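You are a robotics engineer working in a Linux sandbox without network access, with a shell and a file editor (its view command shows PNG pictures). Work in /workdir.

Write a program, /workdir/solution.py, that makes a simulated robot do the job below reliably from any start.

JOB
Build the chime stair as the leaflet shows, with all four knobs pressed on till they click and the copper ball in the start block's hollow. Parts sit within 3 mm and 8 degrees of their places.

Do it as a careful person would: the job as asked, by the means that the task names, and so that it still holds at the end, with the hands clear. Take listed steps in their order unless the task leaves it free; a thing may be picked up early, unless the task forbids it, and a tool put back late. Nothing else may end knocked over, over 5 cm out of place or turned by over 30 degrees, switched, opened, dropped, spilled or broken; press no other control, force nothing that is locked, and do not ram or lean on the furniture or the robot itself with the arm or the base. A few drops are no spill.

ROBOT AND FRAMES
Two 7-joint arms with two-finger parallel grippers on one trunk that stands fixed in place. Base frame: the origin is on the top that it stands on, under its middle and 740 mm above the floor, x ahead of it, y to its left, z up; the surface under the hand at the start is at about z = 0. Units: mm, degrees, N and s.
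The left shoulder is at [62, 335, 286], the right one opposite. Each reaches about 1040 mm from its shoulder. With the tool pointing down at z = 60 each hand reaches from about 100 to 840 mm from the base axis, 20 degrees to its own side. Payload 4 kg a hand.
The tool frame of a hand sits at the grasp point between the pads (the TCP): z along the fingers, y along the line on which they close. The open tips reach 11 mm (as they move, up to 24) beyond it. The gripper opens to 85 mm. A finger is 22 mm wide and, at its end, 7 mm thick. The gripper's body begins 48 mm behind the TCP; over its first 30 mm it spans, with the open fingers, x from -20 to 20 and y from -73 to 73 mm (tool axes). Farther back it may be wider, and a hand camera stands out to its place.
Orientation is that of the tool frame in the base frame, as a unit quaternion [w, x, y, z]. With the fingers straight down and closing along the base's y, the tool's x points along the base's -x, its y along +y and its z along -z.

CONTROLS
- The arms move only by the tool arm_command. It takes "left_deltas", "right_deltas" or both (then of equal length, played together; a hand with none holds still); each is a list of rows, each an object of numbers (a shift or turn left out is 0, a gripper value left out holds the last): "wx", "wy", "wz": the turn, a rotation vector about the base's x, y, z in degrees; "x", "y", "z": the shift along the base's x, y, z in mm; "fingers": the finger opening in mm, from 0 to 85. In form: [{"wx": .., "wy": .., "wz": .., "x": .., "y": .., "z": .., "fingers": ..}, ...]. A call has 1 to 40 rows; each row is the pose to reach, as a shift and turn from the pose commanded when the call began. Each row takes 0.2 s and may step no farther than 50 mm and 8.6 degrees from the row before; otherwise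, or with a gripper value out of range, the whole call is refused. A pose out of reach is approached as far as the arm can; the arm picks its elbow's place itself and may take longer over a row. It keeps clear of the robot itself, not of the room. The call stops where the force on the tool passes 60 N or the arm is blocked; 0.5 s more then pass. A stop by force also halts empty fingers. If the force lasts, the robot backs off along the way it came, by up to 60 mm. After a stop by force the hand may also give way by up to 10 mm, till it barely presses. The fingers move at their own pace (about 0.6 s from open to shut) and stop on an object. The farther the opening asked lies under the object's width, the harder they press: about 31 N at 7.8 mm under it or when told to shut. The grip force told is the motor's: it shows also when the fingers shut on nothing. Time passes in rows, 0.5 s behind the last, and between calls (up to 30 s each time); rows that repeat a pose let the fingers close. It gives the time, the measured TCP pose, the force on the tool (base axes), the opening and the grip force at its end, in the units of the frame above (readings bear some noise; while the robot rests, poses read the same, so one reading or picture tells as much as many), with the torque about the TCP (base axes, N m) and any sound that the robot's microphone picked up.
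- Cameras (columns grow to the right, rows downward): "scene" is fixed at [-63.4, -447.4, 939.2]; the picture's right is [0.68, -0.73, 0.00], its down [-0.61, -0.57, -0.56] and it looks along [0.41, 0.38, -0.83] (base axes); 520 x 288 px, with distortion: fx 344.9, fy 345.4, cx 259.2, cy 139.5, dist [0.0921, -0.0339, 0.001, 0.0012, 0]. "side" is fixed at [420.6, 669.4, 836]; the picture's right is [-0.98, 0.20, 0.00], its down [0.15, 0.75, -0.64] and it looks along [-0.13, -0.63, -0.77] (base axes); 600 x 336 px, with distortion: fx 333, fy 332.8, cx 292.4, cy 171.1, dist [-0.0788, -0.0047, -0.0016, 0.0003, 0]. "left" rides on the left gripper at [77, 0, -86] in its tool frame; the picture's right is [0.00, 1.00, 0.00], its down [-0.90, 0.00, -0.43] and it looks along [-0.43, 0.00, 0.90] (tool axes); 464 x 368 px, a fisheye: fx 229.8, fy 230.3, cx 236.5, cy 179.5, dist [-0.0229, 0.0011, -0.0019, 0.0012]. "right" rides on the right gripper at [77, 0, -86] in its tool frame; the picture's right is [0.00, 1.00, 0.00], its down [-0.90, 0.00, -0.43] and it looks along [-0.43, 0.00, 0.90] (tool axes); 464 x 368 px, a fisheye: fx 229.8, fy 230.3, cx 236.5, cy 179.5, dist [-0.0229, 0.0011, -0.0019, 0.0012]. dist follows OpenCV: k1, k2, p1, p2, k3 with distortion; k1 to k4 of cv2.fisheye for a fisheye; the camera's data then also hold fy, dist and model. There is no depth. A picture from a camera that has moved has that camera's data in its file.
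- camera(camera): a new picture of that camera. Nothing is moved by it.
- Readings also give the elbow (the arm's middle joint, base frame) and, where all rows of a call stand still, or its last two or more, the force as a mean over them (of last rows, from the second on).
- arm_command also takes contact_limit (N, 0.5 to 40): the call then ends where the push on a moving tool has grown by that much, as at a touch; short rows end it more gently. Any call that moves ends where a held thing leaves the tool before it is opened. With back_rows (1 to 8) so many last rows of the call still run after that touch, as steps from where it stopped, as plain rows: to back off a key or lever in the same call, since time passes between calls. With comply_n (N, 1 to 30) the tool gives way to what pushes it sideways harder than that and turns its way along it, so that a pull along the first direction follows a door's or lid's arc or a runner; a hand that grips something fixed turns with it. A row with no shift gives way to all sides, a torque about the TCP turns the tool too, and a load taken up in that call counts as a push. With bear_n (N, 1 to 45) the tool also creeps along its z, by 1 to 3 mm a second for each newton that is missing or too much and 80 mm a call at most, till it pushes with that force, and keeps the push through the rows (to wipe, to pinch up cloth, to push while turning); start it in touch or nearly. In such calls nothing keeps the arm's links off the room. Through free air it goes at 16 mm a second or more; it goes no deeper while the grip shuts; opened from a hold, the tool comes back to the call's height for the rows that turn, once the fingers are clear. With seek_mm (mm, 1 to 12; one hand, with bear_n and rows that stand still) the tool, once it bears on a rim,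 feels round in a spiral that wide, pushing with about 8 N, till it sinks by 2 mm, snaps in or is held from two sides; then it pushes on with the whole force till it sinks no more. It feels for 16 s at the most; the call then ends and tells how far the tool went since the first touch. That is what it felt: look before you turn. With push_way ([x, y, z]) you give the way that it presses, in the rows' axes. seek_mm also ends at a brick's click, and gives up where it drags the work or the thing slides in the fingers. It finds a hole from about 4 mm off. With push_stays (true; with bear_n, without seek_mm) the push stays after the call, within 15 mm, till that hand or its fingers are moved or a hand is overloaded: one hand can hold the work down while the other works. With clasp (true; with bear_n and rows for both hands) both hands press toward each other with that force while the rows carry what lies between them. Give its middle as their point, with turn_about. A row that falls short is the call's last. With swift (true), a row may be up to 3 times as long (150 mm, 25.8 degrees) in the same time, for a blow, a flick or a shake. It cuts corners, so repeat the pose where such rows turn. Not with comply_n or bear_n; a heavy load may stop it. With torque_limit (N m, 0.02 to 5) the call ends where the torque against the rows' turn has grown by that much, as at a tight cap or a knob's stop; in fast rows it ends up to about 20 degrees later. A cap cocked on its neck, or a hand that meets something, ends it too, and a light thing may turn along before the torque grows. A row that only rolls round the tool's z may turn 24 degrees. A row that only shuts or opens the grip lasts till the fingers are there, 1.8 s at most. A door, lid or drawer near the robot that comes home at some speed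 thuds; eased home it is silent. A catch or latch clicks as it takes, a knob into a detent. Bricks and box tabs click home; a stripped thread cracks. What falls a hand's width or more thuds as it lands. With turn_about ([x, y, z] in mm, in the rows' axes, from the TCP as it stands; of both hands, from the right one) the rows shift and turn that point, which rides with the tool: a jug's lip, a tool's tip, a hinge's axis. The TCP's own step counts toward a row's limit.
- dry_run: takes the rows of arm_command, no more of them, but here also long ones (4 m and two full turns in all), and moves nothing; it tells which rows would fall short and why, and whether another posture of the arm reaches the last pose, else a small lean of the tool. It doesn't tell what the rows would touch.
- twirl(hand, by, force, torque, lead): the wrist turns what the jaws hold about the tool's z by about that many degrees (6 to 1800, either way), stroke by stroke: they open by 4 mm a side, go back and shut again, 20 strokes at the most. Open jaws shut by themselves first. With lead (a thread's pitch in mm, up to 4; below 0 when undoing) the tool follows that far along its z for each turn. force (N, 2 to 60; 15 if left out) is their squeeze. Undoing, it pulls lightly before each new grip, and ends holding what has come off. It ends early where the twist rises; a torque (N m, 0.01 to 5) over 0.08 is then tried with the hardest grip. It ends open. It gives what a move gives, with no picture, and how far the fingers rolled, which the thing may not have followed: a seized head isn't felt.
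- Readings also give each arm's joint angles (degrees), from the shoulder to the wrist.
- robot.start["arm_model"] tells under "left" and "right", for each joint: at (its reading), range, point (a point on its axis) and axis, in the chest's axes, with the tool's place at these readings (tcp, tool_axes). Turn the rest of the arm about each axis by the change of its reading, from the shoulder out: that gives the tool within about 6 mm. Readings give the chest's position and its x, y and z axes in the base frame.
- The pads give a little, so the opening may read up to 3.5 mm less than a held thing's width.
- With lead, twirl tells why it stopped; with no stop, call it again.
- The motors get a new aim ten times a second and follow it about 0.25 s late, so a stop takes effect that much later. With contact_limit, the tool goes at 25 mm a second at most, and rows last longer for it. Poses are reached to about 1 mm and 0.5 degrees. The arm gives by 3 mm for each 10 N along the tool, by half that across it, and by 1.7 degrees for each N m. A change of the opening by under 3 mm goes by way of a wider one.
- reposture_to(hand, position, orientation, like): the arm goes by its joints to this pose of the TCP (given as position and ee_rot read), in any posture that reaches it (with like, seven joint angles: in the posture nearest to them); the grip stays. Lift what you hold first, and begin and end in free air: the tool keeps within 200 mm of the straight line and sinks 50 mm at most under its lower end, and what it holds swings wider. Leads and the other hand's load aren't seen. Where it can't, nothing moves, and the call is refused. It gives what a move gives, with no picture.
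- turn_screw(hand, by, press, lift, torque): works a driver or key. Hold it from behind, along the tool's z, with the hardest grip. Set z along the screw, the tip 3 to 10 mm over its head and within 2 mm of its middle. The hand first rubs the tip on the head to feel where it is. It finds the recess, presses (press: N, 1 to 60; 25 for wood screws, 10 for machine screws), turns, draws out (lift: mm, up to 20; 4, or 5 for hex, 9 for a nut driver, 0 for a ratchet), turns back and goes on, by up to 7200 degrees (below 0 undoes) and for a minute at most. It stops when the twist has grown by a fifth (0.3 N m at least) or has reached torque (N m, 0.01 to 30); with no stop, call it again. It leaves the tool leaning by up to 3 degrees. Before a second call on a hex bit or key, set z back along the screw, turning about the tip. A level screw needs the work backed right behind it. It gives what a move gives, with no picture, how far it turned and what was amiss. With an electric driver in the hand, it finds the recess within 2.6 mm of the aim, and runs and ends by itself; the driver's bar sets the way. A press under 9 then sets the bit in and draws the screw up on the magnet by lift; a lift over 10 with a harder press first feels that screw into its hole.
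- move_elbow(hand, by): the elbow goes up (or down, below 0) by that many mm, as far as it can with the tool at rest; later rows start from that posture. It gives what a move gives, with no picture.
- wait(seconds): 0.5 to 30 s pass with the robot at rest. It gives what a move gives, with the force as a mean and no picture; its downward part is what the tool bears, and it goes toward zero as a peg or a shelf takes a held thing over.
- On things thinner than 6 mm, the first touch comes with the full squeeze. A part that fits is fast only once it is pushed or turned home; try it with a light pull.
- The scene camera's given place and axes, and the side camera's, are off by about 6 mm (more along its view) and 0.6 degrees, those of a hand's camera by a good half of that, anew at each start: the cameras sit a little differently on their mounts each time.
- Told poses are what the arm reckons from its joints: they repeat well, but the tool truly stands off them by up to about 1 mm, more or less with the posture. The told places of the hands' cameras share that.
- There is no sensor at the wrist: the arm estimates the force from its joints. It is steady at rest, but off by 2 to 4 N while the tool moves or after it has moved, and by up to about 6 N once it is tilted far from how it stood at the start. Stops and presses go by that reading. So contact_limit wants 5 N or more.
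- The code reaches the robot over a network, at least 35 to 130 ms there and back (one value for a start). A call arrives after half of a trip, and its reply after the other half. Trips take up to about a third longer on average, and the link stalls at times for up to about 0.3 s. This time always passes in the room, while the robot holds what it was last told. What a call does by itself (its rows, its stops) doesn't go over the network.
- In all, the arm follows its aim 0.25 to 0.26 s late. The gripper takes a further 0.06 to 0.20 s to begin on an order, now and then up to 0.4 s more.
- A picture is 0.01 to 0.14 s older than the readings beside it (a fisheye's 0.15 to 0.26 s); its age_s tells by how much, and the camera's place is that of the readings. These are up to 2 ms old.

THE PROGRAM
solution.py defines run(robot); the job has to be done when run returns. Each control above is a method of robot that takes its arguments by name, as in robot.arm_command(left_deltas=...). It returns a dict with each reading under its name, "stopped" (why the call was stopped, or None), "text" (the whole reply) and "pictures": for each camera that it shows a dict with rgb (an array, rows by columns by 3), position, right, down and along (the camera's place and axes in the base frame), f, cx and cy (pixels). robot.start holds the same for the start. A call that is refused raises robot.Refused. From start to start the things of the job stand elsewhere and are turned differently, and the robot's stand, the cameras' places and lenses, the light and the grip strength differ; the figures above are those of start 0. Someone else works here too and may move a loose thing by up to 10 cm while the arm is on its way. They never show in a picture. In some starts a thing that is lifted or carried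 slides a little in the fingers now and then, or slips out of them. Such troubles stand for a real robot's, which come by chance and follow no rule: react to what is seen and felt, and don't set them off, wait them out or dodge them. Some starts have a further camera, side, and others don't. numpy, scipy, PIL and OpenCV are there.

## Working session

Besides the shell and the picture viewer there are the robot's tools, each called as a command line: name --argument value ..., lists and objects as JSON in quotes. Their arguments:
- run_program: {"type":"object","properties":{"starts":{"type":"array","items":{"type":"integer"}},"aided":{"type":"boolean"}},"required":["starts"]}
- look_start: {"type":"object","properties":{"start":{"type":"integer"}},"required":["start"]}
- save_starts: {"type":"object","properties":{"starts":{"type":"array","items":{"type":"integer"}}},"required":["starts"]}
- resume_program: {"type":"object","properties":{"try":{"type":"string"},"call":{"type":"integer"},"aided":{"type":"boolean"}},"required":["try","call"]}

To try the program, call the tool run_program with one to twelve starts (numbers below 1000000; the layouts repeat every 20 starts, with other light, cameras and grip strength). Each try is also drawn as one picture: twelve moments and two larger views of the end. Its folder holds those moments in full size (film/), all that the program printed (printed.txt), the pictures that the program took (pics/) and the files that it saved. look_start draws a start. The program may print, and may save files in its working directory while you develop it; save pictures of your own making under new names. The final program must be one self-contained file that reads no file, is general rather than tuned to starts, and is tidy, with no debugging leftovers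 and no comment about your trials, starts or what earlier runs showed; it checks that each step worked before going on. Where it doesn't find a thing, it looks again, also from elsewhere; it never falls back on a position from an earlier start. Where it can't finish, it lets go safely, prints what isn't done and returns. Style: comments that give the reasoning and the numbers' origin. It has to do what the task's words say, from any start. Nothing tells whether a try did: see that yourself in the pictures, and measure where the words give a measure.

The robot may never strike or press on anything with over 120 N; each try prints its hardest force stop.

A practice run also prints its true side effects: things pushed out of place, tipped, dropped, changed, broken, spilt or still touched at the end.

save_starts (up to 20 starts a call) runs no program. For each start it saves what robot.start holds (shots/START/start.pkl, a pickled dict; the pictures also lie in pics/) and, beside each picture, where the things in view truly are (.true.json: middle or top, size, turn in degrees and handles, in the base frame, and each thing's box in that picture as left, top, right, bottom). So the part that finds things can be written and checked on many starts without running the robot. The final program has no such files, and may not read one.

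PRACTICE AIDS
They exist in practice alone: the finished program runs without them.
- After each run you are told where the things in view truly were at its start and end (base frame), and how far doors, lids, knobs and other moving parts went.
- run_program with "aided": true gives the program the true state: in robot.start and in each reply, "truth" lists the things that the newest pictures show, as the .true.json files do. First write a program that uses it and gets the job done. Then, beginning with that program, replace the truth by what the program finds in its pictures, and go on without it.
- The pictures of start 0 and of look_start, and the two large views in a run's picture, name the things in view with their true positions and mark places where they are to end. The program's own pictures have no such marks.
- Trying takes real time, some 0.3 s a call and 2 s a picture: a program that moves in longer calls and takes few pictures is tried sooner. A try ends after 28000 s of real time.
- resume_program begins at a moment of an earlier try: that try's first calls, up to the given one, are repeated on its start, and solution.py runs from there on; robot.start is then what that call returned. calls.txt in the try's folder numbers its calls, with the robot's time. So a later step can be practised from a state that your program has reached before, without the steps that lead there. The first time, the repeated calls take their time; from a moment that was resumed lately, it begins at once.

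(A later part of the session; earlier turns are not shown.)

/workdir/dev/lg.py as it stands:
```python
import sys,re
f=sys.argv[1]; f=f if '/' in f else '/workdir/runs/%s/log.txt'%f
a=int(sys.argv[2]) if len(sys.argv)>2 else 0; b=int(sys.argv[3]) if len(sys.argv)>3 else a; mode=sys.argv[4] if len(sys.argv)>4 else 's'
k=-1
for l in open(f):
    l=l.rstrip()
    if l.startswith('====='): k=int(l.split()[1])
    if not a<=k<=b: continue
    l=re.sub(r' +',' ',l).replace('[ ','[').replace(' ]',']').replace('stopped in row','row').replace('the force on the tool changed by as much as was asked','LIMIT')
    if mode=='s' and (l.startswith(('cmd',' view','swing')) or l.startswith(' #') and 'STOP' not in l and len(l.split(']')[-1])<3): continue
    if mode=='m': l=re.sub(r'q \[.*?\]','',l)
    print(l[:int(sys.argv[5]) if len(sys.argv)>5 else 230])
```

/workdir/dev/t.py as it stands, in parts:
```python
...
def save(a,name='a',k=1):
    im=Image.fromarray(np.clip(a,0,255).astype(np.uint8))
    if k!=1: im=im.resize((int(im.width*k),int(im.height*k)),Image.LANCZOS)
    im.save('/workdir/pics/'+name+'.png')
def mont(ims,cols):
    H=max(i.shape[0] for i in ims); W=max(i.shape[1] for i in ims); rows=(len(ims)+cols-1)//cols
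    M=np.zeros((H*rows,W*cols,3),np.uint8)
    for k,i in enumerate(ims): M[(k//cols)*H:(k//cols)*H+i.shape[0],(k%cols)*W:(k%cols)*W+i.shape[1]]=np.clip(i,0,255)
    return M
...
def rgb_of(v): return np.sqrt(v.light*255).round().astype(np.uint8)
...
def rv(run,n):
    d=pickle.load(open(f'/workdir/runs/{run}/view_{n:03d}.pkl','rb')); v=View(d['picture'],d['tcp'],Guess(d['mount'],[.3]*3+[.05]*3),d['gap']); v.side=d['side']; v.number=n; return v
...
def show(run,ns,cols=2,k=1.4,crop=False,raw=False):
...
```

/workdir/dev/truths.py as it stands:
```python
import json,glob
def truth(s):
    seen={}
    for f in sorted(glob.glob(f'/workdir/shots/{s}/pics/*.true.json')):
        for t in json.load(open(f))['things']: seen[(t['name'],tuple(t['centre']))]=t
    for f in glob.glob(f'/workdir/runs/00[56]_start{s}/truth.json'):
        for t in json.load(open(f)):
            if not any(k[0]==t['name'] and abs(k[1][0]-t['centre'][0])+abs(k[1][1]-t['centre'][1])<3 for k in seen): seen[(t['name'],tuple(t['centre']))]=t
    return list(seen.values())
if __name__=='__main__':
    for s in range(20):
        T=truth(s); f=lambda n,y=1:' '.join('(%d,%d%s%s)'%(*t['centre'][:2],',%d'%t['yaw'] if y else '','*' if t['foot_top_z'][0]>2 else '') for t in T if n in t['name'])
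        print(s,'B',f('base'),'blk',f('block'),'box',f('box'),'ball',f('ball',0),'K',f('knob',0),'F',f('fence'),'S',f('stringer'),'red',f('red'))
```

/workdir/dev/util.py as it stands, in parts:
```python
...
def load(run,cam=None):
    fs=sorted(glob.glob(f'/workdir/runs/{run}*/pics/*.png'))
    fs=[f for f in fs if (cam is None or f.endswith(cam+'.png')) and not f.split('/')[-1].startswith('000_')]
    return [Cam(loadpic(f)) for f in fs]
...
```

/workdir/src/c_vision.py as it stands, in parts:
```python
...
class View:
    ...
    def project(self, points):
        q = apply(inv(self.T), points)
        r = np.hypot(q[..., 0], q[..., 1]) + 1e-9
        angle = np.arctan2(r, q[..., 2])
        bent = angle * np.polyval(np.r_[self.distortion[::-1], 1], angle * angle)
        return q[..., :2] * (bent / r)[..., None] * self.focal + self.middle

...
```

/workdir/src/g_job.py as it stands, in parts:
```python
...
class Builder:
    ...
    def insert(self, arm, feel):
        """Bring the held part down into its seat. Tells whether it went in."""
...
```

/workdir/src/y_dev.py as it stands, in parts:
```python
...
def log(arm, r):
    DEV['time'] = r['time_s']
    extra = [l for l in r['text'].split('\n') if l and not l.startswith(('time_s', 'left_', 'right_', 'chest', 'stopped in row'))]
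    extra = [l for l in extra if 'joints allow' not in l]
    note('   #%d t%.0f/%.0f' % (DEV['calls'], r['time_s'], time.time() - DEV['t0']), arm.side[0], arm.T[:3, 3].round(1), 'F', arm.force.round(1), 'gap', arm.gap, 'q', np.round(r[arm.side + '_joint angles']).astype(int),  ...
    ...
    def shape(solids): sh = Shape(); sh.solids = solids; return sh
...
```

run_program --starts '[12,14,15,17,18,19]' --aided true

```text
start 12: the program ran to its end; ended at 403 s after 179 calls; force stops 0; side effects: chime stringer1 is still touched; picture: runs/012_start12/film.png
truly, at the start (base frame, mm): chime stair base middle [329.0, 27.0, 11.0], turned -171.0 degrees; stepped stringer middle [427.0, 300.0, 42.0], turned -90.0 degrees; stepped stringer middle [481.0, 300.0, 42.0], turned -90.0 degrees; start block middle [363.0, -391.0, 57.0], turned -8.0 degrees; end box middle [281.0, -130.0, 25.0], turned -157.0 degrees; red chime bar middle [305.0, 275.0, 16.0], turned -90.0 degrees; orange chime bar middle [305.0, 425.0, 16.0], turned -90.0 degrees; yellow chime bar middle [305.0, 175.0, 16.0], turned -90.0 degrees; green chime bar middle [305.0, 375.0, 16.0], turned -90.0 degrees; blue chime bar middle [305.0, 225.0, 16.0], turned -90.0 degrees; purple chime bar middle [305.0, 325.0, 16.0], turned -90.0 degrees; copper ball middle [177.0, -162.0, 6.0], turned -140.0 degrees; sloping fence middle [427.0, -310.0, 46.0], turned -90.0 degrees; sloping fence middle [481.0, -310.0, 46.0], turned -90.0 degrees; push-on knob middle [247.0, -477.0, 7.0], turned 26.0 degrees; push-on knob middle [481.0, -135.0, 7.0], turned 48.0 degrees
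truly, at the end (base frame, mm): chime stair base middle [329.0, 27.0, 11.0], turned -171.0 degrees; stepped stringer middle [427.0, 301.0, 57.0], turned -90.0 degrees; stepped stringer middle [481.0, 300.0, 42.0], turned -90.0 degrees; start block middle [560.0, -308.0, 22.0], turned 103.0 degrees; end box middle [281.0, -130.0, 25.0], turned -157.0 degrees; red chime bar middle [305.0, 275.0, 16.0], turned -90.0 degrees; orange chime bar middle [305.0, 425.0, 16.0], turned -90.0 degrees; yellow chime bar middle [305.0, 175.0, 16.0], turned -90.0 degrees; green chime bar middle [626.0, -487.0, 3.0], turned -72.0 degrees; blue chime bar middle [305.0, 225.0, 16.0], turned -90.0 degrees; purple chime bar middle [305.0, 325.0, 16.0], turned -90.0 degrees; copper ball middle [177.0, -162.0, 6.0], turned -140.0 degrees; sloping fence middle [427.0, -310.0, 46.0], turned -90.0 degrees; sloping fence middle [480.0, -310.0, 46.0], turned -90.0 degrees; push-on knob middle [431.0, -577.0, 7.0], turned -150.0 degrees; push-on knob middle [528.0, -113.0, 7.0], turned 105.0 degrees
Traceback (most recent call last):
  File "solution.py", line 1817, in run
    _run(Counting(robot))
    ~~~~^^^^^^^^^^^^^^^^^
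  File "solution.py", line 1752, in run
    builder.build()
    ~~~~~~~~~~~~~^^
  File "solution.py", line 1838, in drop_test
    S = stops[rng.integers(len(stops))]
              ~~~~~~~~~~~~^^^^^^^^^^^^
  File "numpy/random/_generator.pyx", line 677, in numpy.random._generator.Generator.integers
  File "numpy/random/_bounded_integers.pyx", line 1334, in numpy.random._bounded_integers._rand_int64
ValueError: high <= 0

start 14: the program ran to its end; ended at 421 s after 190 calls; force stops 0; side effects: chime stringer1 is still touched; picture: runs/012_start14/film.png
truly, at the start (base frame, mm): chime stair base middle [279.0, -31.0, 11.0], turned -178.0 degrees; stepped stringer middle [395.0, 294.0, 42.0], turned -80.0 degrees; stepped stringer middle [448.0, 304.0, 42.0], turned -80.0 degrees; start block middle [176.0, -201.0, 53.0], turned -38.0 degrees; end box middle [203.0, -528.0, 25.0], turned -124.0 degrees; red chime bar middle [279.0, 249.0, 16.0], turned -80.0 degrees; orange chime bar middle [254.0, 397.0, 16.0], turned -80.0 degrees; yellow chime bar middle [296.0, 150.0, 16.0], turned -80.0 degrees; green chime bar middle [262.0, 348.0, 16.0], turned -80.0 degrees; blue chime bar middle [288.0, 200.0, 16.0], turned -80.0 degrees; purple chime bar middle [271.0, 298.0, 16.0], turned -80.0 degrees; copper ball middle [460.0, -73.0, 6.0], turned 162.0 degrees; sloping fence middle [427.0, -360.0, 46.0], turned -90.0 degrees; sloping fence middle [481.0, -360.0, 46.0], turned -90.0 degrees; push-on knob middle [313.0, -337.0, 11.0], turned 57.0 degrees; push-on knob middle [176.0, -284.0, 7.0], turned 107.0 degrees
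truly, at the end (base frame, mm): chime stair base middle [279.0, -31.0, 11.0], turned -178.0 degrees; stepped stringer middle [395.0, 294.0, 58.0], turned -80.0 degrees; stepped stringer middle [448.0, 304.0, 42.0], turned -80.0 degrees; start block middle [176.0, -201.0, 53.0], turned -38.0 degrees; end box middle [203.0, -528.0, 25.0], turned -124.0 degrees; red chime bar middle [279.0, 249.0, 16.0], turned -80.0 degrees; orange chime bar middle [621.0, 274.0, 3.0], turned 121.0 degrees; yellow chime bar middle [296.0, 150.0, 16.0], turned -80.0 degrees; green chime bar middle [262.0, 348.0, 16.0], turned -80.0 degrees; blue chime bar middle [288.0, 200.0, 16.0], turned -80.0 degrees; purple chime bar middle [271.0, 298.0, 16.0], turned -80.0 degrees; copper ball middle [460.0, -73.0, 6.0], turned 162.0 degrees; sloping fence middle [427.0, -360.0, 46.0], turned -90.0 degrees; sloping fence middle [481.0, -360.0, 46.0], turned -90.0 degrees; push-on knob middle [473.0, -36.0, 7.0], turned -112.0 degrees; push-on knob middle [236.0, -379.0, 11.0], turned 33.0 degrees
Traceback (most recent call last):
  File "solution.py", line 1817, in run
    _run(Counting(robot))
    ~~~~^^^^^^^^^^^^^^^^^
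  File "solution.py", line 1752, in run
    builder.build()
    ~~~~~~~~~~~~~^^
  File "solution.py", line 1838, in drop_test
    S = stops[rng.integers(len(stops))]
              ~~~~~~~~~~~~^^^^^^^^^^^^
  File "numpy/random/_generator.pyx", line 677, in numpy.random._generator.Generator.integers
  File "numpy/random/_bounded_integers.pyx", line 1334, in numpy.random._bounded_integers._rand_int64
ValueError: high <= 0

start 15: the program ran to its end; ended at 389 s after 177 calls; force stops 0; side effects: chime fence1 is still touched; picture: runs/012_start15/film.png
truly, at the start (base frame, mm): chime stair base middle [231.0, 109.0, 11.0], turned -17.0 degrees; stepped stringer middle [407.0, 409.0, 42.0], turned -87.0 degrees; stepped stringer middle [461.0, 412.0, 42.0], turned -87.0 degrees; start block middle [446.0, 10.0, 53.0], turned -37.0 degrees; end box middle [178.0, -155.0, 25.0], turned 94.0 degrees; red chime bar middle [287.0, 379.0, 16.0], turned -87.0 degrees; orange chime bar middle [280.0, 528.0, 16.0], turned -87.0 degrees; yellow chime bar middle [291.0, 279.0, 16.0], turned -87.0 degrees; green chime bar middle [282.0, 479.0, 16.0], turned -87.0 degrees; blue chime bar middle [289.0, 329.0, 16.0], turned -87.0 degrees; purple chime bar middle [284.0, 429.0, 16.0], turned -87.0 degrees; copper ball middle [397.0, -90.0, 10.0], turned -140.0 degrees; sloping fence middle [427.0, -210.0, 46.0], turned -90.0 degrees; sloping fence middle [481.0, -210.0, 46.0], turned -90.0 degrees; push-on knob middle [191.0, -39.0, 7.0], turned 152.0 degrees; push-on knob middle [303.0, -329.0, 11.0], turned 129.0 degrees
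truly, at the end (base frame, mm): chime stair base middle [231.0, 109.0, 11.0], turned -17.0 degrees; stepped stringer middle [407.0, 409.0, 42.0], turned -87.0 degrees; stepped stringer middle [461.0, 412.0, 42.0], turned -87.0 degrees; start block middle [234.0, -425.0, 53.0], turned -135.0 degrees; end box middle [178.0, -155.0, 25.0], turned 94.0 degrees; red chime bar middle [287.0, 379.0, 16.0], turned -87.0 degrees; orange chime bar middle [280.0, 528.0, 16.0], turned -87.0 degrees; yellow chime bar middle [633.0, -315.0, 11.0], turned 81.0 degrees; green chime bar middle [282.0, 479.0, 16.0], turned -87.0 degrees; blue chime bar middle [289.0, 329.0, 16.0], turned -87.0 degrees; purple chime bar middle [284.0, 429.0, 16.0], turned -87.0 degrees; copper ball middle [397.0, -90.0, 10.0], turned -140.0 degrees; sloping fence middle [427.0, -210.0, 62.0], turned -90.0 degrees; sloping fence middle [481.0, -210.0, 46.0], turned -90.0 degrees; push-on knob middle [642.0, -158.0, 7.0], turned -72.0 degrees; push-on knob middle [222.0, -381.0, 7.0], turned 112.0 degrees
Traceback (most recent call last):
  File "solution.py", line 1817, in run
    _run(Counting(robot))
    ~~~~^^^^^^^^^^^^^^^^^
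  File "solution.py", line 1752, in run
    builder.build()
    ~~~~~~~~~~~~~^^
  File "solution.py", line 1838, in drop_test
    S = stops[rng.integers(len(stops))]
              ~~~~~~~~~~~~^^^^^^^^^^^^
  File "numpy/random/_generator.pyx", line 677, in numpy.random._generator.Generator.integers
  File "numpy/random/_bounded_integers.pyx", line 1334, in numpy.random._bounded_integers._rand_int64
ValueError: high <= 0

start 17: the program ran to its end; ended at 366 s after 160 calls; force stops 0; side effects: chime stringer2 is still touched; picture: runs/012_start17/film.png
truly, at the start (base frame, mm): chime stair base middle [362.0, -118.0, 11.0], turned 149.0 degrees; stepped stringer middle [414.0, 217.0, 42.0], turned -87.0 degrees; stepped stringer middle [468.0, 220.0, 42.0], turned -87.0 degrees; start block middle [305.0, -338.0, 57.0], turned -64.0 degrees; end box middle [637.0, -361.0, 25.0], turned -83.0 degrees; red chime bar middle [294.0, 185.0, 16.0], turned -87.0 degrees; orange chime bar middle [285.0, 334.0, 16.0], turned -87.0 degrees; yellow chime bar middle [300.0, 85.0, 16.0], turned -87.0 degrees; green chime bar middle [288.0, 284.0, 16.0], turned -87.0 degrees; blue chime bar middle [297.0, 135.0, 16.0], turned -87.0 degrees; purple chime bar middle [291.0, 235.0, 16.0], turned -87.0 degrees; copper ball middle [211.0, -582.0, 6.0], turned 170.0 degrees; sloping fence middle [427.0, -410.0, 46.0], turned -90.0 degrees; sloping fence middle [481.0, -410.0, 46.0], turned -90.0 degrees; push-on knob middle [175.0, -395.0, 7.0], turned -4.0 degrees; push-on knob middle [298.0, -443.0, 11.0], turned -46.0 degrees
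truly, at the end (base frame, mm): chime stair base middle [362.0, -118.0, 11.0], turned 149.0 degrees; stepped stringer middle [414.0, 217.0, 42.0], turned -87.0 degrees; stepped stringer middle [468.0, 219.0, 58.0], turned -87.0 degrees; start block middle [579.0, -518.0, 25.0], turned 137.0 degrees; end box middle [637.0, -361.0, 25.0], turned -83.0 degrees; red chime bar middle [294.0, 185.0, 16.0], turned -87.0 degrees; orange chime bar middle [285.0, 334.0, 16.0], turned -87.0 degrees; yellow chime bar middle [300.0, 85.0, 16.0], turned -87.0 degrees; green chime bar middle [288.0, 284.0, 16.0], turned -87.0 degrees; blue chime bar middle [297.0, 135.0, 16.0], turned -87.0 degrees; purple chime bar middle [291.0, 235.0, 16.0], turned -87.0 degrees; sloping fence middle [427.0, -410.0, 46.0], turned -90.0 degrees; sloping fence middle [481.0, -410.0, 46.0], turned -90.0 degrees; push-on knob middle [175.0, -395.0, 7.0], turned -4.0 degrees; push-on knob middle [486.0, -602.0, 7.0], turned 13.0 degrees; push-on knob middle [509.0, 252.0, 7.0], turned -174.0 degrees
Traceback (most recent call last):
  File "solution.py", line 1817, in run
    _run(Counting(robot))
    ~~~~^^^^^^^^^^^^^^^^^
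  File "solution.py", line 1752, in run
    builder.build()
    ~~~~~~~~~~~~~^^
  File "solution.py", line 1838, in drop_test
    S = stops[rng.integers(len(stops))]
              ~~~~~~~~~~~~^^^^^^^^^^^^
  File "numpy/random/_generator.pyx", line 677, in numpy.random._generator.Generator.integers
  File "numpy/random/_bounded_integers.pyx", line 1334, in numpy.random._bounded_integers._rand_int64
ValueError: high <= 0

start 18: the program ran to its end; ended at 386 s after 172 calls; force stops 0; side effects: none; picture: runs/012_start18/film.png
truly, at the start (base frame, mm): chime stair base middle [306.0, 50.0, 11.0], turned -26.0 degrees; stepped stringer middle [361.0, 350.0, 42.0], turned -89.0 degrees; stepped stringer middle [415.0, 351.0, 42.0], turned -89.0 degrees; start block middle [130.0, -206.0, 53.0], turned 130.0 degrees; end box middle [346.0, -317.0, 29.0], turned -125.0 degrees; red chime bar middle [239.0, 323.0, 16.0], turned -89.0 degrees; orange chime bar middle [237.0, 473.0, 16.0], turned -89.0 degrees; yellow chime bar middle [241.0, 223.0, 16.0], turned -89.0 degrees; green chime bar middle [238.0, 423.0, 16.0], turned -89.0 degrees; blue chime bar middle [240.0, 273.0, 16.0], turned -89.0 degrees; purple chime bar middle [238.0, 373.0, 16.0], turned -89.0 degrees; copper ball middle [394.0, -254.0, 10.0], turned 101.0 degrees; sloping fence middle [310.0, -213.0, 46.0], turned 0.0 degrees; sloping fence middle [310.0, -159.0, 46.0], turned 0.0 degrees; push-on knob middle [381.0, -105.0, 7.0], turned -99.0 degrees; push-on knob middle [470.0, -243.0, 7.0], turned 120.0 degrees
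truly, at the end (base frame, mm): chime stair base middle [306.0, 50.0, 11.0], turned -26.0 degrees; stepped stringer middle [361.0, 350.0, 42.0], turned -89.0 degrees; stepped stringer middle [415.0, 351.0, 42.0], turned -89.0 degrees; start block middle [-2.0, -290.0, 53.0], turned 123.0 degrees; end box middle [298.0, -255.0, 29.0], turned -68.0 degrees; red chime bar middle [239.0, 323.0, 16.0], turned -89.0 degrees; orange chime bar middle [237.0, 473.0, 16.0], turned -89.0 degrees; yellow chime bar middle [241.0, 223.0, 16.0], turned -89.0 degrees; green chime bar middle [238.0, 423.0, 16.0], turned -89.0 degrees; blue chime bar middle [240.0, 273.0, 16.0], turned -89.0 degrees; purple chime bar middle [575.0, 338.0, 3.0], turned 122.0 degrees; copper ball middle [214.0, -104.0, 10.0], turned -69.0 degrees; sloping fence middle [197.0, -233.0, 46.0], turned 57.0 degrees; sloping fence middle [152.0, -203.0, 46.0], turned 57.0 degrees; push-on knob middle [309.0, -45.0, 7.0], turned 126.0 degrees; push-on knob middle [471.0, -154.0, 7.0], turned 142.0 degrees
Not built in: stringer, stringer, purple bar, blue bar, green bar, yellow bar, orange bar, red bar, start block, end box, ball, fence, fence, knob, knob, knob, knob

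start 19: the program ran to its end; ended at 354 s after 153 calls; force stops 0; side effects: chime fence1 is still touched; picture: runs/012_start19/film.png
truly, at the start (base frame, mm): chime stair base middle [341.0, -110.0, 11.0], turned -91.0 degrees; stepped stringer middle [402.0, 243.0, 42.0], turned -83.0 degrees; stepped stringer middle [456.0, 249.0, 42.0], turned -83.0 degrees; start block middle [164.0, -68.0, 53.0], turned -43.0 degrees; end box middle [189.0, -183.0, 25.0], turned -108.0 degrees; red chime bar middle [284.0, 204.0, 16.0], turned -83.0 degrees; orange chime bar middle [267.0, 353.0, 16.0], turned -83.0 degrees; yellow chime bar middle [295.0, 105.0, 16.0], turned -83.0 degrees; green chime bar middle [273.0, 303.0, 16.0], turned -83.0 degrees; blue chime bar middle [290.0, 154.0, 16.0], turned -83.0 degrees; purple chime bar middle [278.0, 254.0, 16.0], turned -83.0 degrees; copper ball middle [261.0, -598.0, 6.0], turned 68.0 degrees; sloping fence middle [427.0, -410.0, 46.0], turned -90.0 degrees; sloping fence middle [481.0, -410.0, 46.0], turned -90.0 degrees; push-on knob middle [257.0, -526.0, 11.0], turned -21.0 degrees; push-on knob middle [454.0, -241.0, 7.0], turned -86.0 degrees
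truly, at the end (base frame, mm): chime stair base middle [341.0, -110.0, 11.0], turned -91.0 degrees; stepped stringer middle [402.0, 243.0, 42.0], turned -83.0 degrees; stepped stringer middle [456.0, 249.0, 42.0], turned -83.0 degrees; start block middle [164.0, -68.0, 53.0], turned -43.0 degrees; end box middle [188.0, -184.0, 25.0], turned -108.0 degrees; red chime bar middle [284.0, 204.0, 16.0], turned -83.0 degrees; orange chime bar middle [267.0, 353.0, 16.0], turned -83.0 degrees; yellow chime bar middle [295.0, 105.0, 16.0], turned -83.0 degrees; green chime bar middle [273.0, 303.0, 16.0], turned -83.0 degrees; blue chime bar middle [290.0, 154.0, 16.0], turned -83.0 degrees; purple chime bar middle [278.0, 253.0, 16.0], turned -83.0 degrees; copper ball middle [261.0, -598.0, 6.0], turned 68.0 degrees; sloping fence middle [428.0, -410.0, 61.0], turned -90.0 degrees; sloping fence middle [481.0, -410.0, 46.0], turned -90.0 degrees; push-on knob middle [257.0, -526.0, 11.0], turned -21.0 degrees; push-on knob middle [454.0, -241.0, 7.0], turned -86.0 degrees
Traceback (most recent call last):
  File "solution.py", line 1817, in run
    _run(Counting(robot))
    ~~~~^^^^^^^^^^^^^^^^^
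  File "solution.py", line 1752, in run
    builder.build()
    ~~~~~~~~~~~~~^^
  File "solution.py", line 1838, in drop_test
    S = stops[rng.integers(len(stops))]
              ~~~~~~~~~~~~^^^^^^^^^^^^
  File "numpy/random/_generator.pyx", line 677, in numpy.random._generator.Generator.integers
  File "numpy/random/_bounded_integers.pyx", line 1334, in numpy.random._bounded_integers._rand_int64
ValueError: high <= 0
```

```bash
cd /workdir; python3 dev/lg.py 012_start18 0 20 s 170 | grep -vE "^(spot|find)" | head -60
```

```text
===== 13 knob call 34 t 84.3
route 44850 [[330, -330, 260], [471, -243, 151]]
sight knob 0.8 [0.79 0.68 -0.04 0. 0.01 0.12] [471.75 -242.65 -0.3 0. 0.01 0.19]
sight knob 0.65 [-0.91 -0.04 -0.07 -0. 0. -0.04] [470.84 -242.69 -0.36 0. 0.01 0.15]
route 29671 [[471, -243, 58], [462, -206, 111], [470, -151, 111], [442, -123, 119], [454, -107, 119]]
DROP 13 [450.12 -84.46 106.2 38.73 54.61 -80.58]
 #51 t145/364 r [453.9 -106.8 118.5] F [-0.9 0.2 0.5] gap 45.0 q [-6 49 -1 108 -64 68 -33] heard: thud
route 28430 [[453, -107, 219], [464, -56, 186], [450, -84, 210]]
route 31293 [[450, -84, 210], [340, -154, 210]]
route 29667 [[340, -154, 210], [450, -84, 151]]
===== 2 purple bar call 63 t 160.4
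route 64958 [[450, -84, 151], [340, -249, 151], [330, -330, 260]]
route 40118 [[370, 429, 260], [243, 373, 157]]
sight purple bar 0.85 [-0.12 0.46 -0.05 -0.02 0. 0.11] [238.68 373.17 13.3 -0.03 0.02 -89.18]
sight purple bar 0.91 [0.47 -0.13 -0.55 0.02 0. -0.1] [238.56 372.7 12.75 -0.01 0. -89.28]
route 60510 [[243, 372, 65], [253, 334, 67], [285, 297, 90], [340, 272, 102], [411, 268, 102], [489, 294, 96], [563, 350, 89]]
DROP 2 [574.42 340.03 76.98 -53.27 28.75 110.77]
route 37097 [[563, 350, 189], [574, 340, 210]]
route 31303 [[574, 340, 210], [444, 337, 210]]
route 29649 [[445, 337, 210], [574, 340, 151]]
===== 14 knob call 95 t 221.7
route 56489 [[575, 340, 151], [370, 431, 260]]
route 35464 [[330, -330, 260], [264, -413, 156]]
sight knob 0.69 [0.85 -0.43 -0.04 0. 0. -0.1] [259.37 -413.35 3.8 0. 0.01 -0.05]
sight knob 0.78 [-0.43 0.02 -0.16 -0. 0. -0.16] [258.95 -413.33 3.64 0. 0.01 -0.22]
route 106743 [[264, -414, 59], [274, -405, 59], [300, -393, 59], [324, -380, 86], [370, -347, 99], [402, -310, 99], [431, -261, 92], [459, -161, 84], [460, -81, 100], [42
TROUBLE knob it slipped out of the fingers
look_round 368.73870690996057 -361.95678523352854
route 16957 [[370, -347, 169], [369, -362, 210]]
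route 31364 [[368, -362, 210], [498, -375, 210]]
===== 9 end box call 122 t 282.6
route 35014 [[498, -375, 210], [347, -317, 151]]
sight end box 0.13 [-0.18 0.77 -0.04 -0. 0.01 92.01] [347.26 -317.15 3.62 -0.07 -0.04 -33.15]
TROUBLE end box it is not where it was
===== 11 fence call 126 t 288.9
route 22604 [[347, -317, 160], [298, -212, 160]]
sight fence 0.04 [-3.33 2.01 -0.01 -0. 0. 0.05] [307.87 -210.27 9.54 0.01 -0.1 -0.15]
TROUBLE fence it is not where it was
===== 15 knob call 131 t 303.6
route 66621 [[298, -212, 164], [381, -245, 194], [596, -301, 194]]
sight knob 0.8 [-0.01 1.05 -0.02 -0. 0. 0.11] [596.27 -300.09 -0.1 -0. 0. 0.23]
sight knob 0.78 [-0.23 -0.37 -0.15 -0. 0.01 -0.48] [596.04 -300.47 -0.24 -0.01 0.01 -0.26]
route 92048 [[596, -300, 194], [542, -319, 194], [485, -336, 58], [424, -349, 58], [361, -360, 73], [355, -283, 96], [334, -208, 108], [296, -138, 108], [245, -78, 108]]
DROP 15 [224.1 -85.84 69.27 80.86 26.7 158.49]
route 11457 [[246, -78, 184], [224, -86, 210]]
route 31297 [[224, -86, 210], [297, 22, 210]]
route 29488 [[297, 22, 210], [224, -86, 151]]
===== 10 ball call 166 t 365.4
route 41048 [[224, -86, 151], [395, -254, 151]]
sight ball 0.0 [0. 0.01 -0. -0. 0. -0.] [394.98 -253.97 3.26 0. 0. -0.07]
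TROUBLE ball it is not where it was
route 35146 [[396, -254, 151], [330, -330, 260]]
END 385.8 718.9909377098083
```

View /workdir/runs/012_start18/film.png

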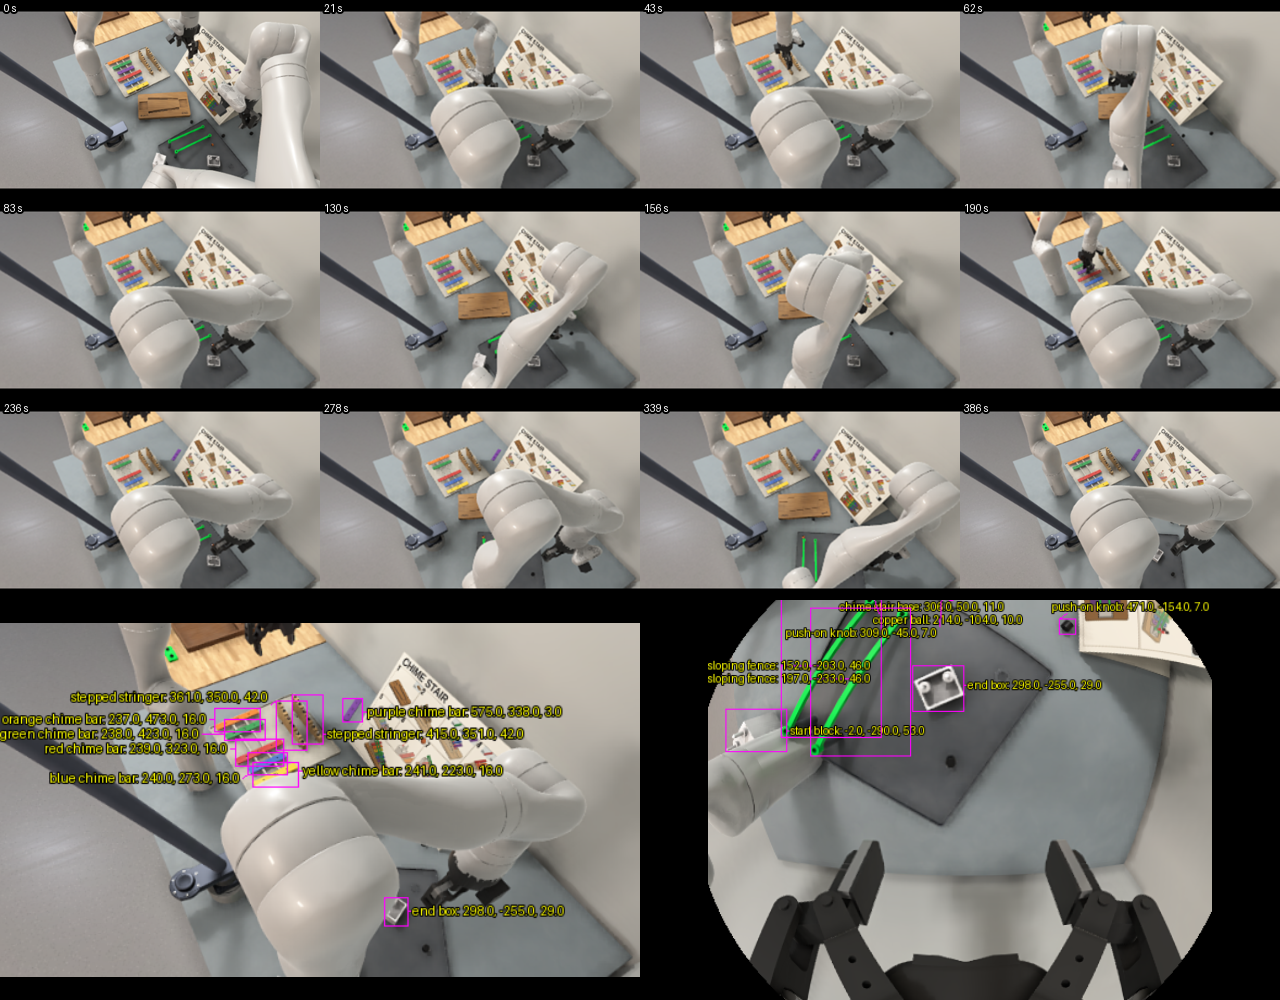

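```bash
cd /workdir; awk '/===== 14/,/===== 9/' runs/012_start18/log.txt | sed -E 's/ +/ /g' | cut -c1-250 | sed -n '14,60p'
```

```text
 #101 t249/503 r [ 264.4 -413.6 55.6] F [ 0.8 1.2 -0.5] gap 27.9 q [-16 29 1 134 7 32 10] 
 #102 t250/504 r [ 264.4 -413.6 55.8] F [ 0.6 1. -0.6] gap 27.9 q [-16 29 1 134 7 32 10] 
 view 22
sight knob 0.78 [-0.43 0.02 -0.16 -0. 0. -0.16] [ 258.95 -413.33 3.64 0. 0.01 -0.22]
cmd 2 [-0.41 0.23 -3.34 0.04 -0.04 -0.27] None {}
 #104 t251/507 r [ 264.3 -413.2 52.5] F [-0.6 0.7 -0.2] gap 27.9 q [-16 29 2 134 7 31 10] 
cmd 9 [ -0.31 -0.17 -21.04 0.08 -0.05 0.15] None {'contact_limit': 10}
 #105 t254/509 r [ 264.1 -413.8 31.7] F [ 0.3 1.1 -1. ] gap 27.9 q [-15 33 2 135 7 27 10] 
cmd 2 [0. 0. 0. 0. 0. 0.] 7 {}
 #106 t260/527 r [ 264.2 -414. 31.8] F [-0.4 -0.1 -0.2] gap 16.7 q [-16 33 2 135 7 27 10] 
cmd 5 [ 0. 0. 16. 0. 0. 0.] None {}
 #107 t261/533 r [ 263.8 -413.5 47. ] F [-1.5 1.8 -2.3] gap 16.7 q [-16 30 1 134 7 30 10] 
route 106743 [[264, -414, 59], [274, -405, 59], [300, -393, 59], [324, -380, 86], [370, -347, 99], [402, -310, 99], [431, -261, 92], [459, -161, 84], [460, -81, 100], [425, 51, 110], [374, 139, 110]]
cmd 2 [ 0. 0. 11.76 0. 0. 0. ] None {}
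 #108 t262/538 r [ 263.5 -413.6 58.8] F [-0.6 0.5 -2.7] gap 16.7 q [-16 28 1 134 7 32 11] 
swing [ 274. -405. 59.] 14 [ -8. 30. 0. 131. 14. 36. 10.]
 #109 t264/545 r [ 273.9 -405.5 58.5] F [-0.8 -0.2 -1.4] gap 16.7 q [ -8 30 1 131 14 36 11] 
swing [ 300. -393. 59.] 37 [ 5. 34. 0. 127. 24. 42. 11.]
 #110 t265/552 r [ 299.3 -392.9 57.8] F [ 0.2 0.7 -2.2] gap 16.4 q [ 4 34 0 127 24 42 11] 
swing [ 324. -380. 86.] 51 [ 14. 32. 0. 124. 28. 49. 15.]
 #111 t266/558 r [ 324.1 -379.9 85.8] F [-0.6 0.7 -2.4] gap 16.4 q [ 14 32 0 124 28 49 15] 
swing [ 370. -347. 99.] 73 [ 27. 34. 0. 120. 38. 54. 18.]
 #112 t268/562 r [ 370.3 -346.7 99.8] F [-0.7 1.3 -0.8] gap 6.5 q [ 26 34 -1 120 38 54 17] 
 #113 t269/563 r [ 370. -346.9 99.7] F [-0.9 0.7 -0.6] gap 6.5 q [ 26 34 0 120 38 54 17] 
 view 23
TROUBLE knob it slipped out of the fingers
look_round 368.73870690996057 -361.95678523352854
route 16957 [[370, -347, 169], [369, -362, 210]]
cmd 4 [ 0. 0. 68.97 0. 0. 0. ] None {}
 #115 t270/566 r [ 369.3 -346.4 168.3] F [-0.8 1.1 -0.5] gap 6.5 q [ 25 25 -2 117 34 65 25] 
cmd 1 [0. 0. 0. 0. 0. 0.] 85 {}
 #116 t272/568 r [ 369.4 -346.4 168.2] F [-0.8 0.8 -0.9] gap 85.2 q [ 25 25 -2 117 34 65 25] 
swing [ 369. -362. 210.] -96 [ -6. 7. 0. 118. 0. 54. -90.]
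 #117 t278/574 r [ 368.4 -361.9 209.6] F [-1.8 1.2 -0.9] gap 85.2 q [ -2 7 5 119 -1 54 -89] 
 #118 t279/576 r [ 368.3 -361.8 209.5] F [-2. 0.9 -1. ] gap 85.2 q [ -2 7 5 119 -1 54 -89] 
 view 24
route 31364 [[368, -362, 210], [498, -375, 210]]
swing [ 498. -375. 210.] -96 [ -6. 23. 0. 96. -0. 61. -90.]
 #120 t282/579 r [ 498.2 -375. 209.9] F [-1. 0.7 -0.3] gap 85.2 q [ -5 23 1 96 0 61 -89] 
 #121 t283/580 r [ 497.9 -375. 210.3] F [-0.4 1.2 -0.5] gap 85.2 q [ -5 23 1 96 0 61 -89] 
 view 25
===== 9 end box call 122 t 282.6
```

```bash
cd /workdir; python3 - <<'E'
import sys; sys.path.insert(0,'dev')
from t import *
show('012_start18',[21,22,23,24,25,26],cols=3,k=1,raw=True)
for n in (21,22,23,24,25):
    d=pickle.load(open(f'runs/012_start18/view_{n:03d}.pkl','rb')); print(n,[(t['name'][:9],t['centre'],t['yaw'],t['tilt']) for t in d['truth'] if any(k in t['name'] for k in ('fence','box','knob','block'))])
E
```

```text
21 [('start blo', [130.0, -206.0, 53.0], 130.0, 0), ('end box', [346.0, -317.0, 29.0], -125.0, 0), ('sloping f', [310.0, -213.0, 46.0], 0.0, 0), ('sloping f', [310.0, -159.0, 46.0], 0.0, 0), ('push-on k', [381.0, -105.0, 7.0], -99.0, 0), ('push-on k', [471.0, -154.0, 7.0], 142.0, 90)]
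22 [('start blo', [130.0, -206.0, 53.0], 130.0, 0), ('end box', [346.0, -317.0, 29.0], -125.0, 0), ('sloping f', [310.0, -213.0, 46.0], 0.0, 0), ('sloping f', [310.0, -159.0, 46.0], 0.0, 0), ('push-on k', [381.0, -105.0, 7.0], -99.0, 0), ('push-on k', [471.0, -154.0, 7.0], 142.0, 90), ('push-on k', [258.0, -413.0, 11.0], 152.0, 0)]
23 [('start blo', [-2.0, -290.0, 53.0], 123.0, 0), ('end box', [298.0, -255.0, 29.0], -68.0, 0), ('sloping f', [197.0, -233.0, 46.0], 57.0, 0), ('sloping f', [152.0, -203.0, 46.0], 57.0, 0), ('push-on k', [309.0, -45.0, 7.0], 126.0, 0), ('push-on k', [471.0, -154.0, 7.0], 142.0, 90), ('push-on k', [311.0, -358.0, 11.0], 127.0, 0)]
24 [('start blo', [-2.0, -290.0, 53.0], 123.0, 0), ('end box', [298.0, -255.0, 29.0], -68.0, 0), ('sloping f', [197.0, -233.0, 46.0], 57.0, 0), ('sloping f', [152.0, -203.0, 46.0], 57.0, 0), ('push-on k', [309.0, -45.0, 7.0], 126.0, 0), ('push-on k', [471.0, -154.0, 7.0], 142.0, 90), ('push-on k', [311.0, -358.0, 11.0], 127.0, 0)]
25 [('start blo', [-2.0, -290.0, 53.0], 123.0, 0), ('end box', [298.0, -255.0, 29.0], -68.0, 0), ('sloping f', [197.0, -233.0, 46.0], 57.0, 0), ('sloping f', [152.0, -203.0, 46.0], 57.0, 0), ('push-on k', [309.0, -45.0, 7.0], 126.0, 0), ('push-on k', [471.0, -154.0, 7.0], 142.0, 90)]
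```

View /workdir/pics/a.png

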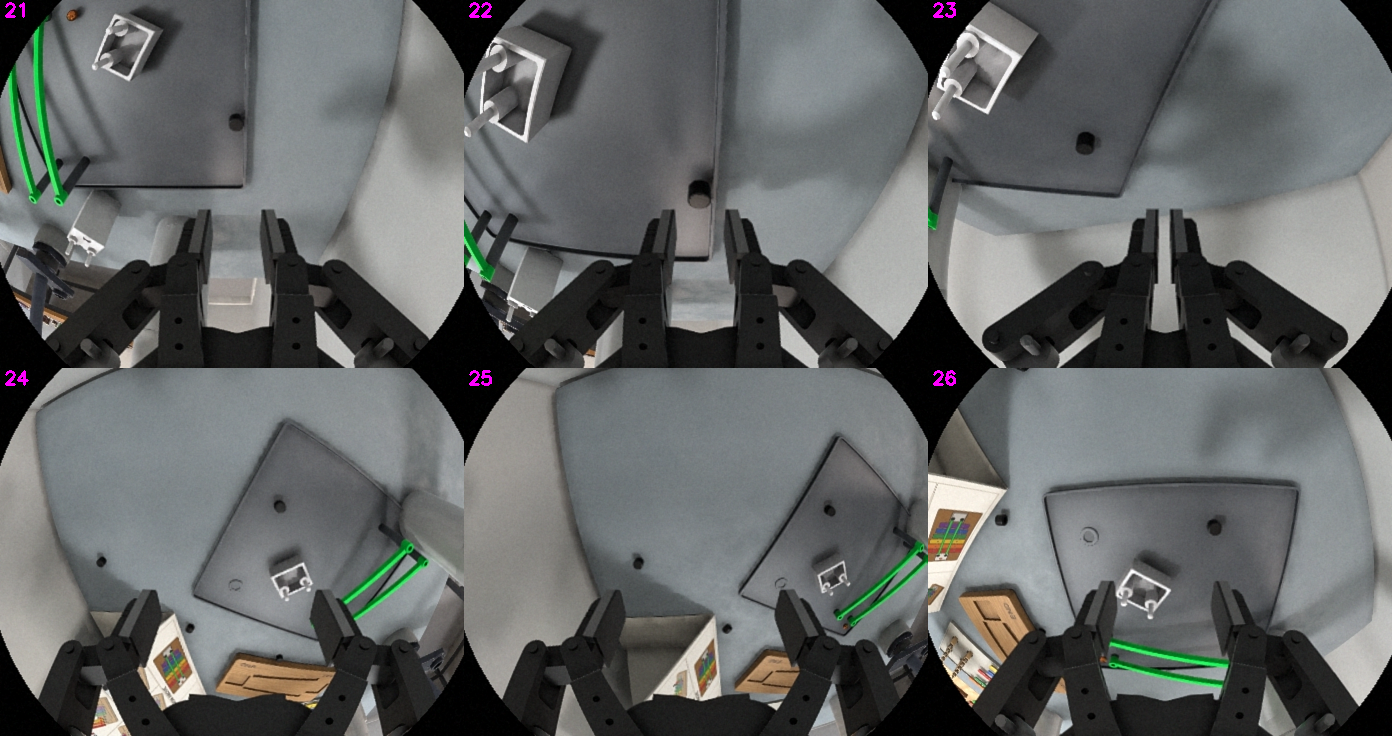

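```bash
cd /workdir; cat > dev/drops.py <<'E'
import re,glob,pickle,numpy as np
def drops(pat='012'):
    out=[]
    for f in sorted(glob.glob(f'/workdir/runs/{pat}_*/log.txt')):
        run=f.split('/')[-2]; cur=None
        for l in open(f):
            if l.startswith('====='): cur=None; name=' '.join(l.split()[2:-4])
            if l.startswith('DROP'): cur=dict(run=run,k=int(l.split()[1]),name=name,at=np.array([float(x) for x in l.split('[')[1].split(']')[0].split()]),views=[]); out.append(cur)
            if cur and l.strip().startswith('view'): cur['views'].append(int(l.split()[1]))
    for d in out:
        key={'knob':'knob','start block':'block','end box':'box','ball':'ball','fence':'fence','stringer':'stringer'}.get(d['name'],d['name'].split()[0]+' chime')
        ts=[t for n in d['views'] for t in pickle.load(open(f"/workdir/runs/{d['run']}/view_{n:03d}.pkl",'rb')).get('truth') or [] if key in t['name']]
        d['truth']=min(ts,key=lambda t:np.linalg.norm(np.array(t['centre'][:2])-d['at'][:2])) if ts else None
    return out
if __name__=='__main__':
    for d in drops():
        t=d['truth']; print(d['run'],d['name'],d['views'],d['at'][:3].round(),t and (t['centre'],t['yaw'],t['tilt']),t and round(np.linalg.norm(np.array(t['centre'][:2])-d['at'][:2])))
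E
python3 dev/drops.py; grep -h -c "slipped" runs/012*/log.txt; python3 - <<'E'
import sys; sys.path.insert(0,'dev')
from t import *
from drops import drops
ims=[]
for d in drops():
    t=d['truth']
    if d['name']=='knob' and t:
        for n in d['views']:
            v=rv(d['run'],n); p=v.project(np.array(t['centre'],float)).round().astype(int); im=np.pad(rgb_of(v),((20,20),(20,20),(0,0)))[max(p[1],0)+4:p[1]+36,max(p[0],0)+4:p[0]+36]
            if im.shape[:2]!=(32,32): im=np.zeros((32,32,3),np.uint8)
            im=cv2.resize((255*(im/255.)**.55).astype(np.uint8),None,fx=4.5,fy=4.5,interpolation=cv2.INTER_CUBIC); cv2.putText(im,'%s:%d %d'%(d['run'][-2:],n,t['tilt']),(2,12),0,.45,(255,0,255),1); ims.append(im)
save(mont(ims,9))
E
```

```text
012_start12 knob [13, 14, 15] [474. -80.  78.] ([528.0, -113.0, 7.0], 105.0, 90) 63
012_start12 green bar [18, 19, 20] [ 625. -430.   85.] ([626.0, -487.0, 3.0], -72.0, 180) 57
012_start12 knob [23, 24, 25] [ 350. -530.   40.] ([431.0, -577.0, 7.0], -150.0, 180) 93
012_start12 start block [28, 29] [ 600. -304.   75.] ([560.0, -308.0, 22.0], 103.0, 90) 40
012_start14 knob [13, 14, 15] [474. -10.  97.] ([473.0, -36.0, 7.0], -112.0, 180) 26
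012_start14 orange bar [18, 19, 20] [600. 265.  81.] ([621.0, 274.0, 3.0], 121.0, 180) 23
012_start14 knob [23, 24, 25] [400.  90.  63.] ([431.0, 35.0, 7.0], -72.0, 90) 63
012_start15 knob [13, 14, 15] [ 350. -430.   70.] ([303.0, -329.0, 11.0], 129.0, 0) 112
012_start15 yellow bar [18, 19, 20] [ 625. -305.  116.] ([633.0, -315.0, 11.0], 81.0, 90) 13
012_start15 knob [23, 24, 25] [ 600. -155.   68.] ([642.0, -158.0, 7.0], -72.0, 90) 43
012_start15 start block [28, 29] [ 224. -431.   77.] ([234.0, -425.0, 53.0], -135.0, 0) 11
012_start17 knob [13, 14, 15] [551. 140.  94.] ([509.0, 252.0, 7.0], -174.0, 90) 119
012_start17 knob [20, 21, 22] [ 425. -610.   44.] ([486.0, -602.0, 7.0], 13.0, 90) 61
012_start17 start block [25, 26] [ 625. -485.   57.] ([579.0, -518.0, 25.0], 137.0, 90) 57
012_start18 knob [13, 14, 15] [450. -84. 106.] ([381.0, -105.0, 7.0], -99.0, 0) 72
012_start18 purple bar [18, 19, 20] [574. 340.  77.] ([575.0, 338.0, 3.0], 122.0, 0) 2
012_start18 knob [30, 31, 32] [224. -86.  69.] ([309.0, -45.0, 7.0], 126.0, 0) 94
012_start19 knob [13, 14, 15] [475.  16.  78.] ([484.0, -45.0, 7.0], -91.0, 90) 61
012_start19 knob [20, 21, 22] [ 350. -611.   87.] ([257.0, -526.0, 11.0], -21.0, 0) 126
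0
0
0
0
1
0
```

View /workdir/pics/a.png

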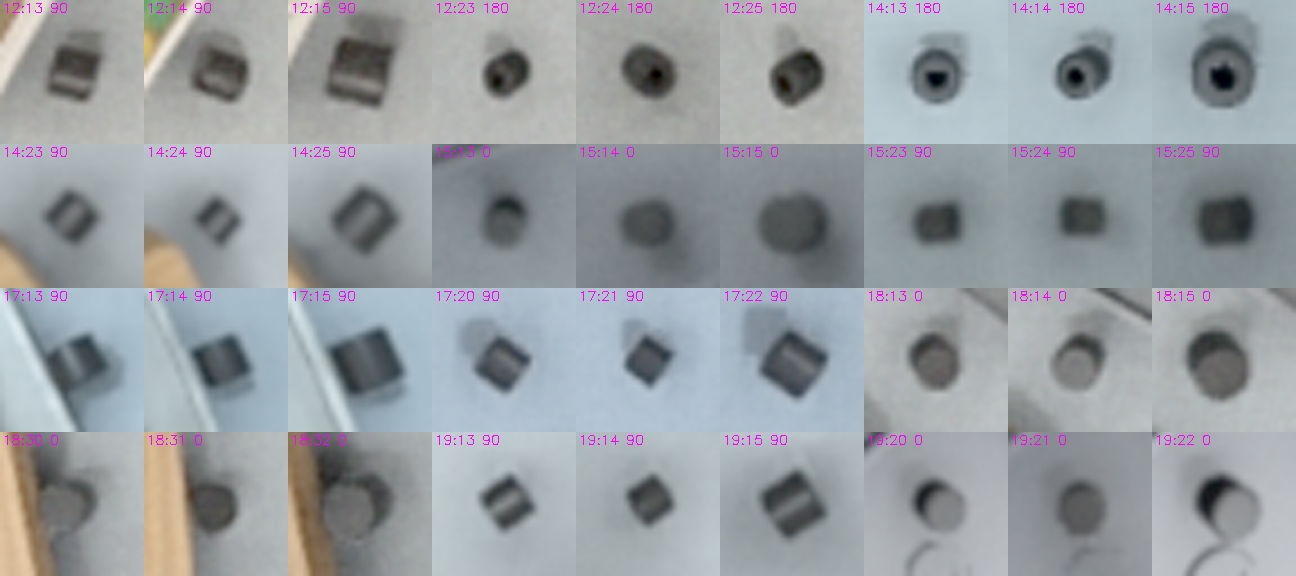

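```bash
cd /workdir; python3 - <<'E'
import sys; sys.path.insert(0,'dev')
from t import *
from drops import drops
ims=[]
for d in drops():
    t=d['truth']
    if d['name']!='knob' and t:
        for n in d['views'][1:]:
            v=rv(d['run'],n); p=v.project(np.array(t['centre'],float)).round().astype(int); im=np.pad(rgb_of(v),((80,80),(80,80),(0,0)))[max(p[1],0)+10:p[1]+150,max(p[0],0)+10:p[0]+150]
            im=cv2.resize(im,None,fx=1.8,fy=1.8,interpolation=cv2.INTER_CUBIC); cv2.putText(im,'%s:%d %d'%(d['run'][-2:],n,t['tilt']),(2,12),0,.45,(255,0,255),1); ims.append(im)
save(mont(ims,4))
E
```

```text
(no output)
```

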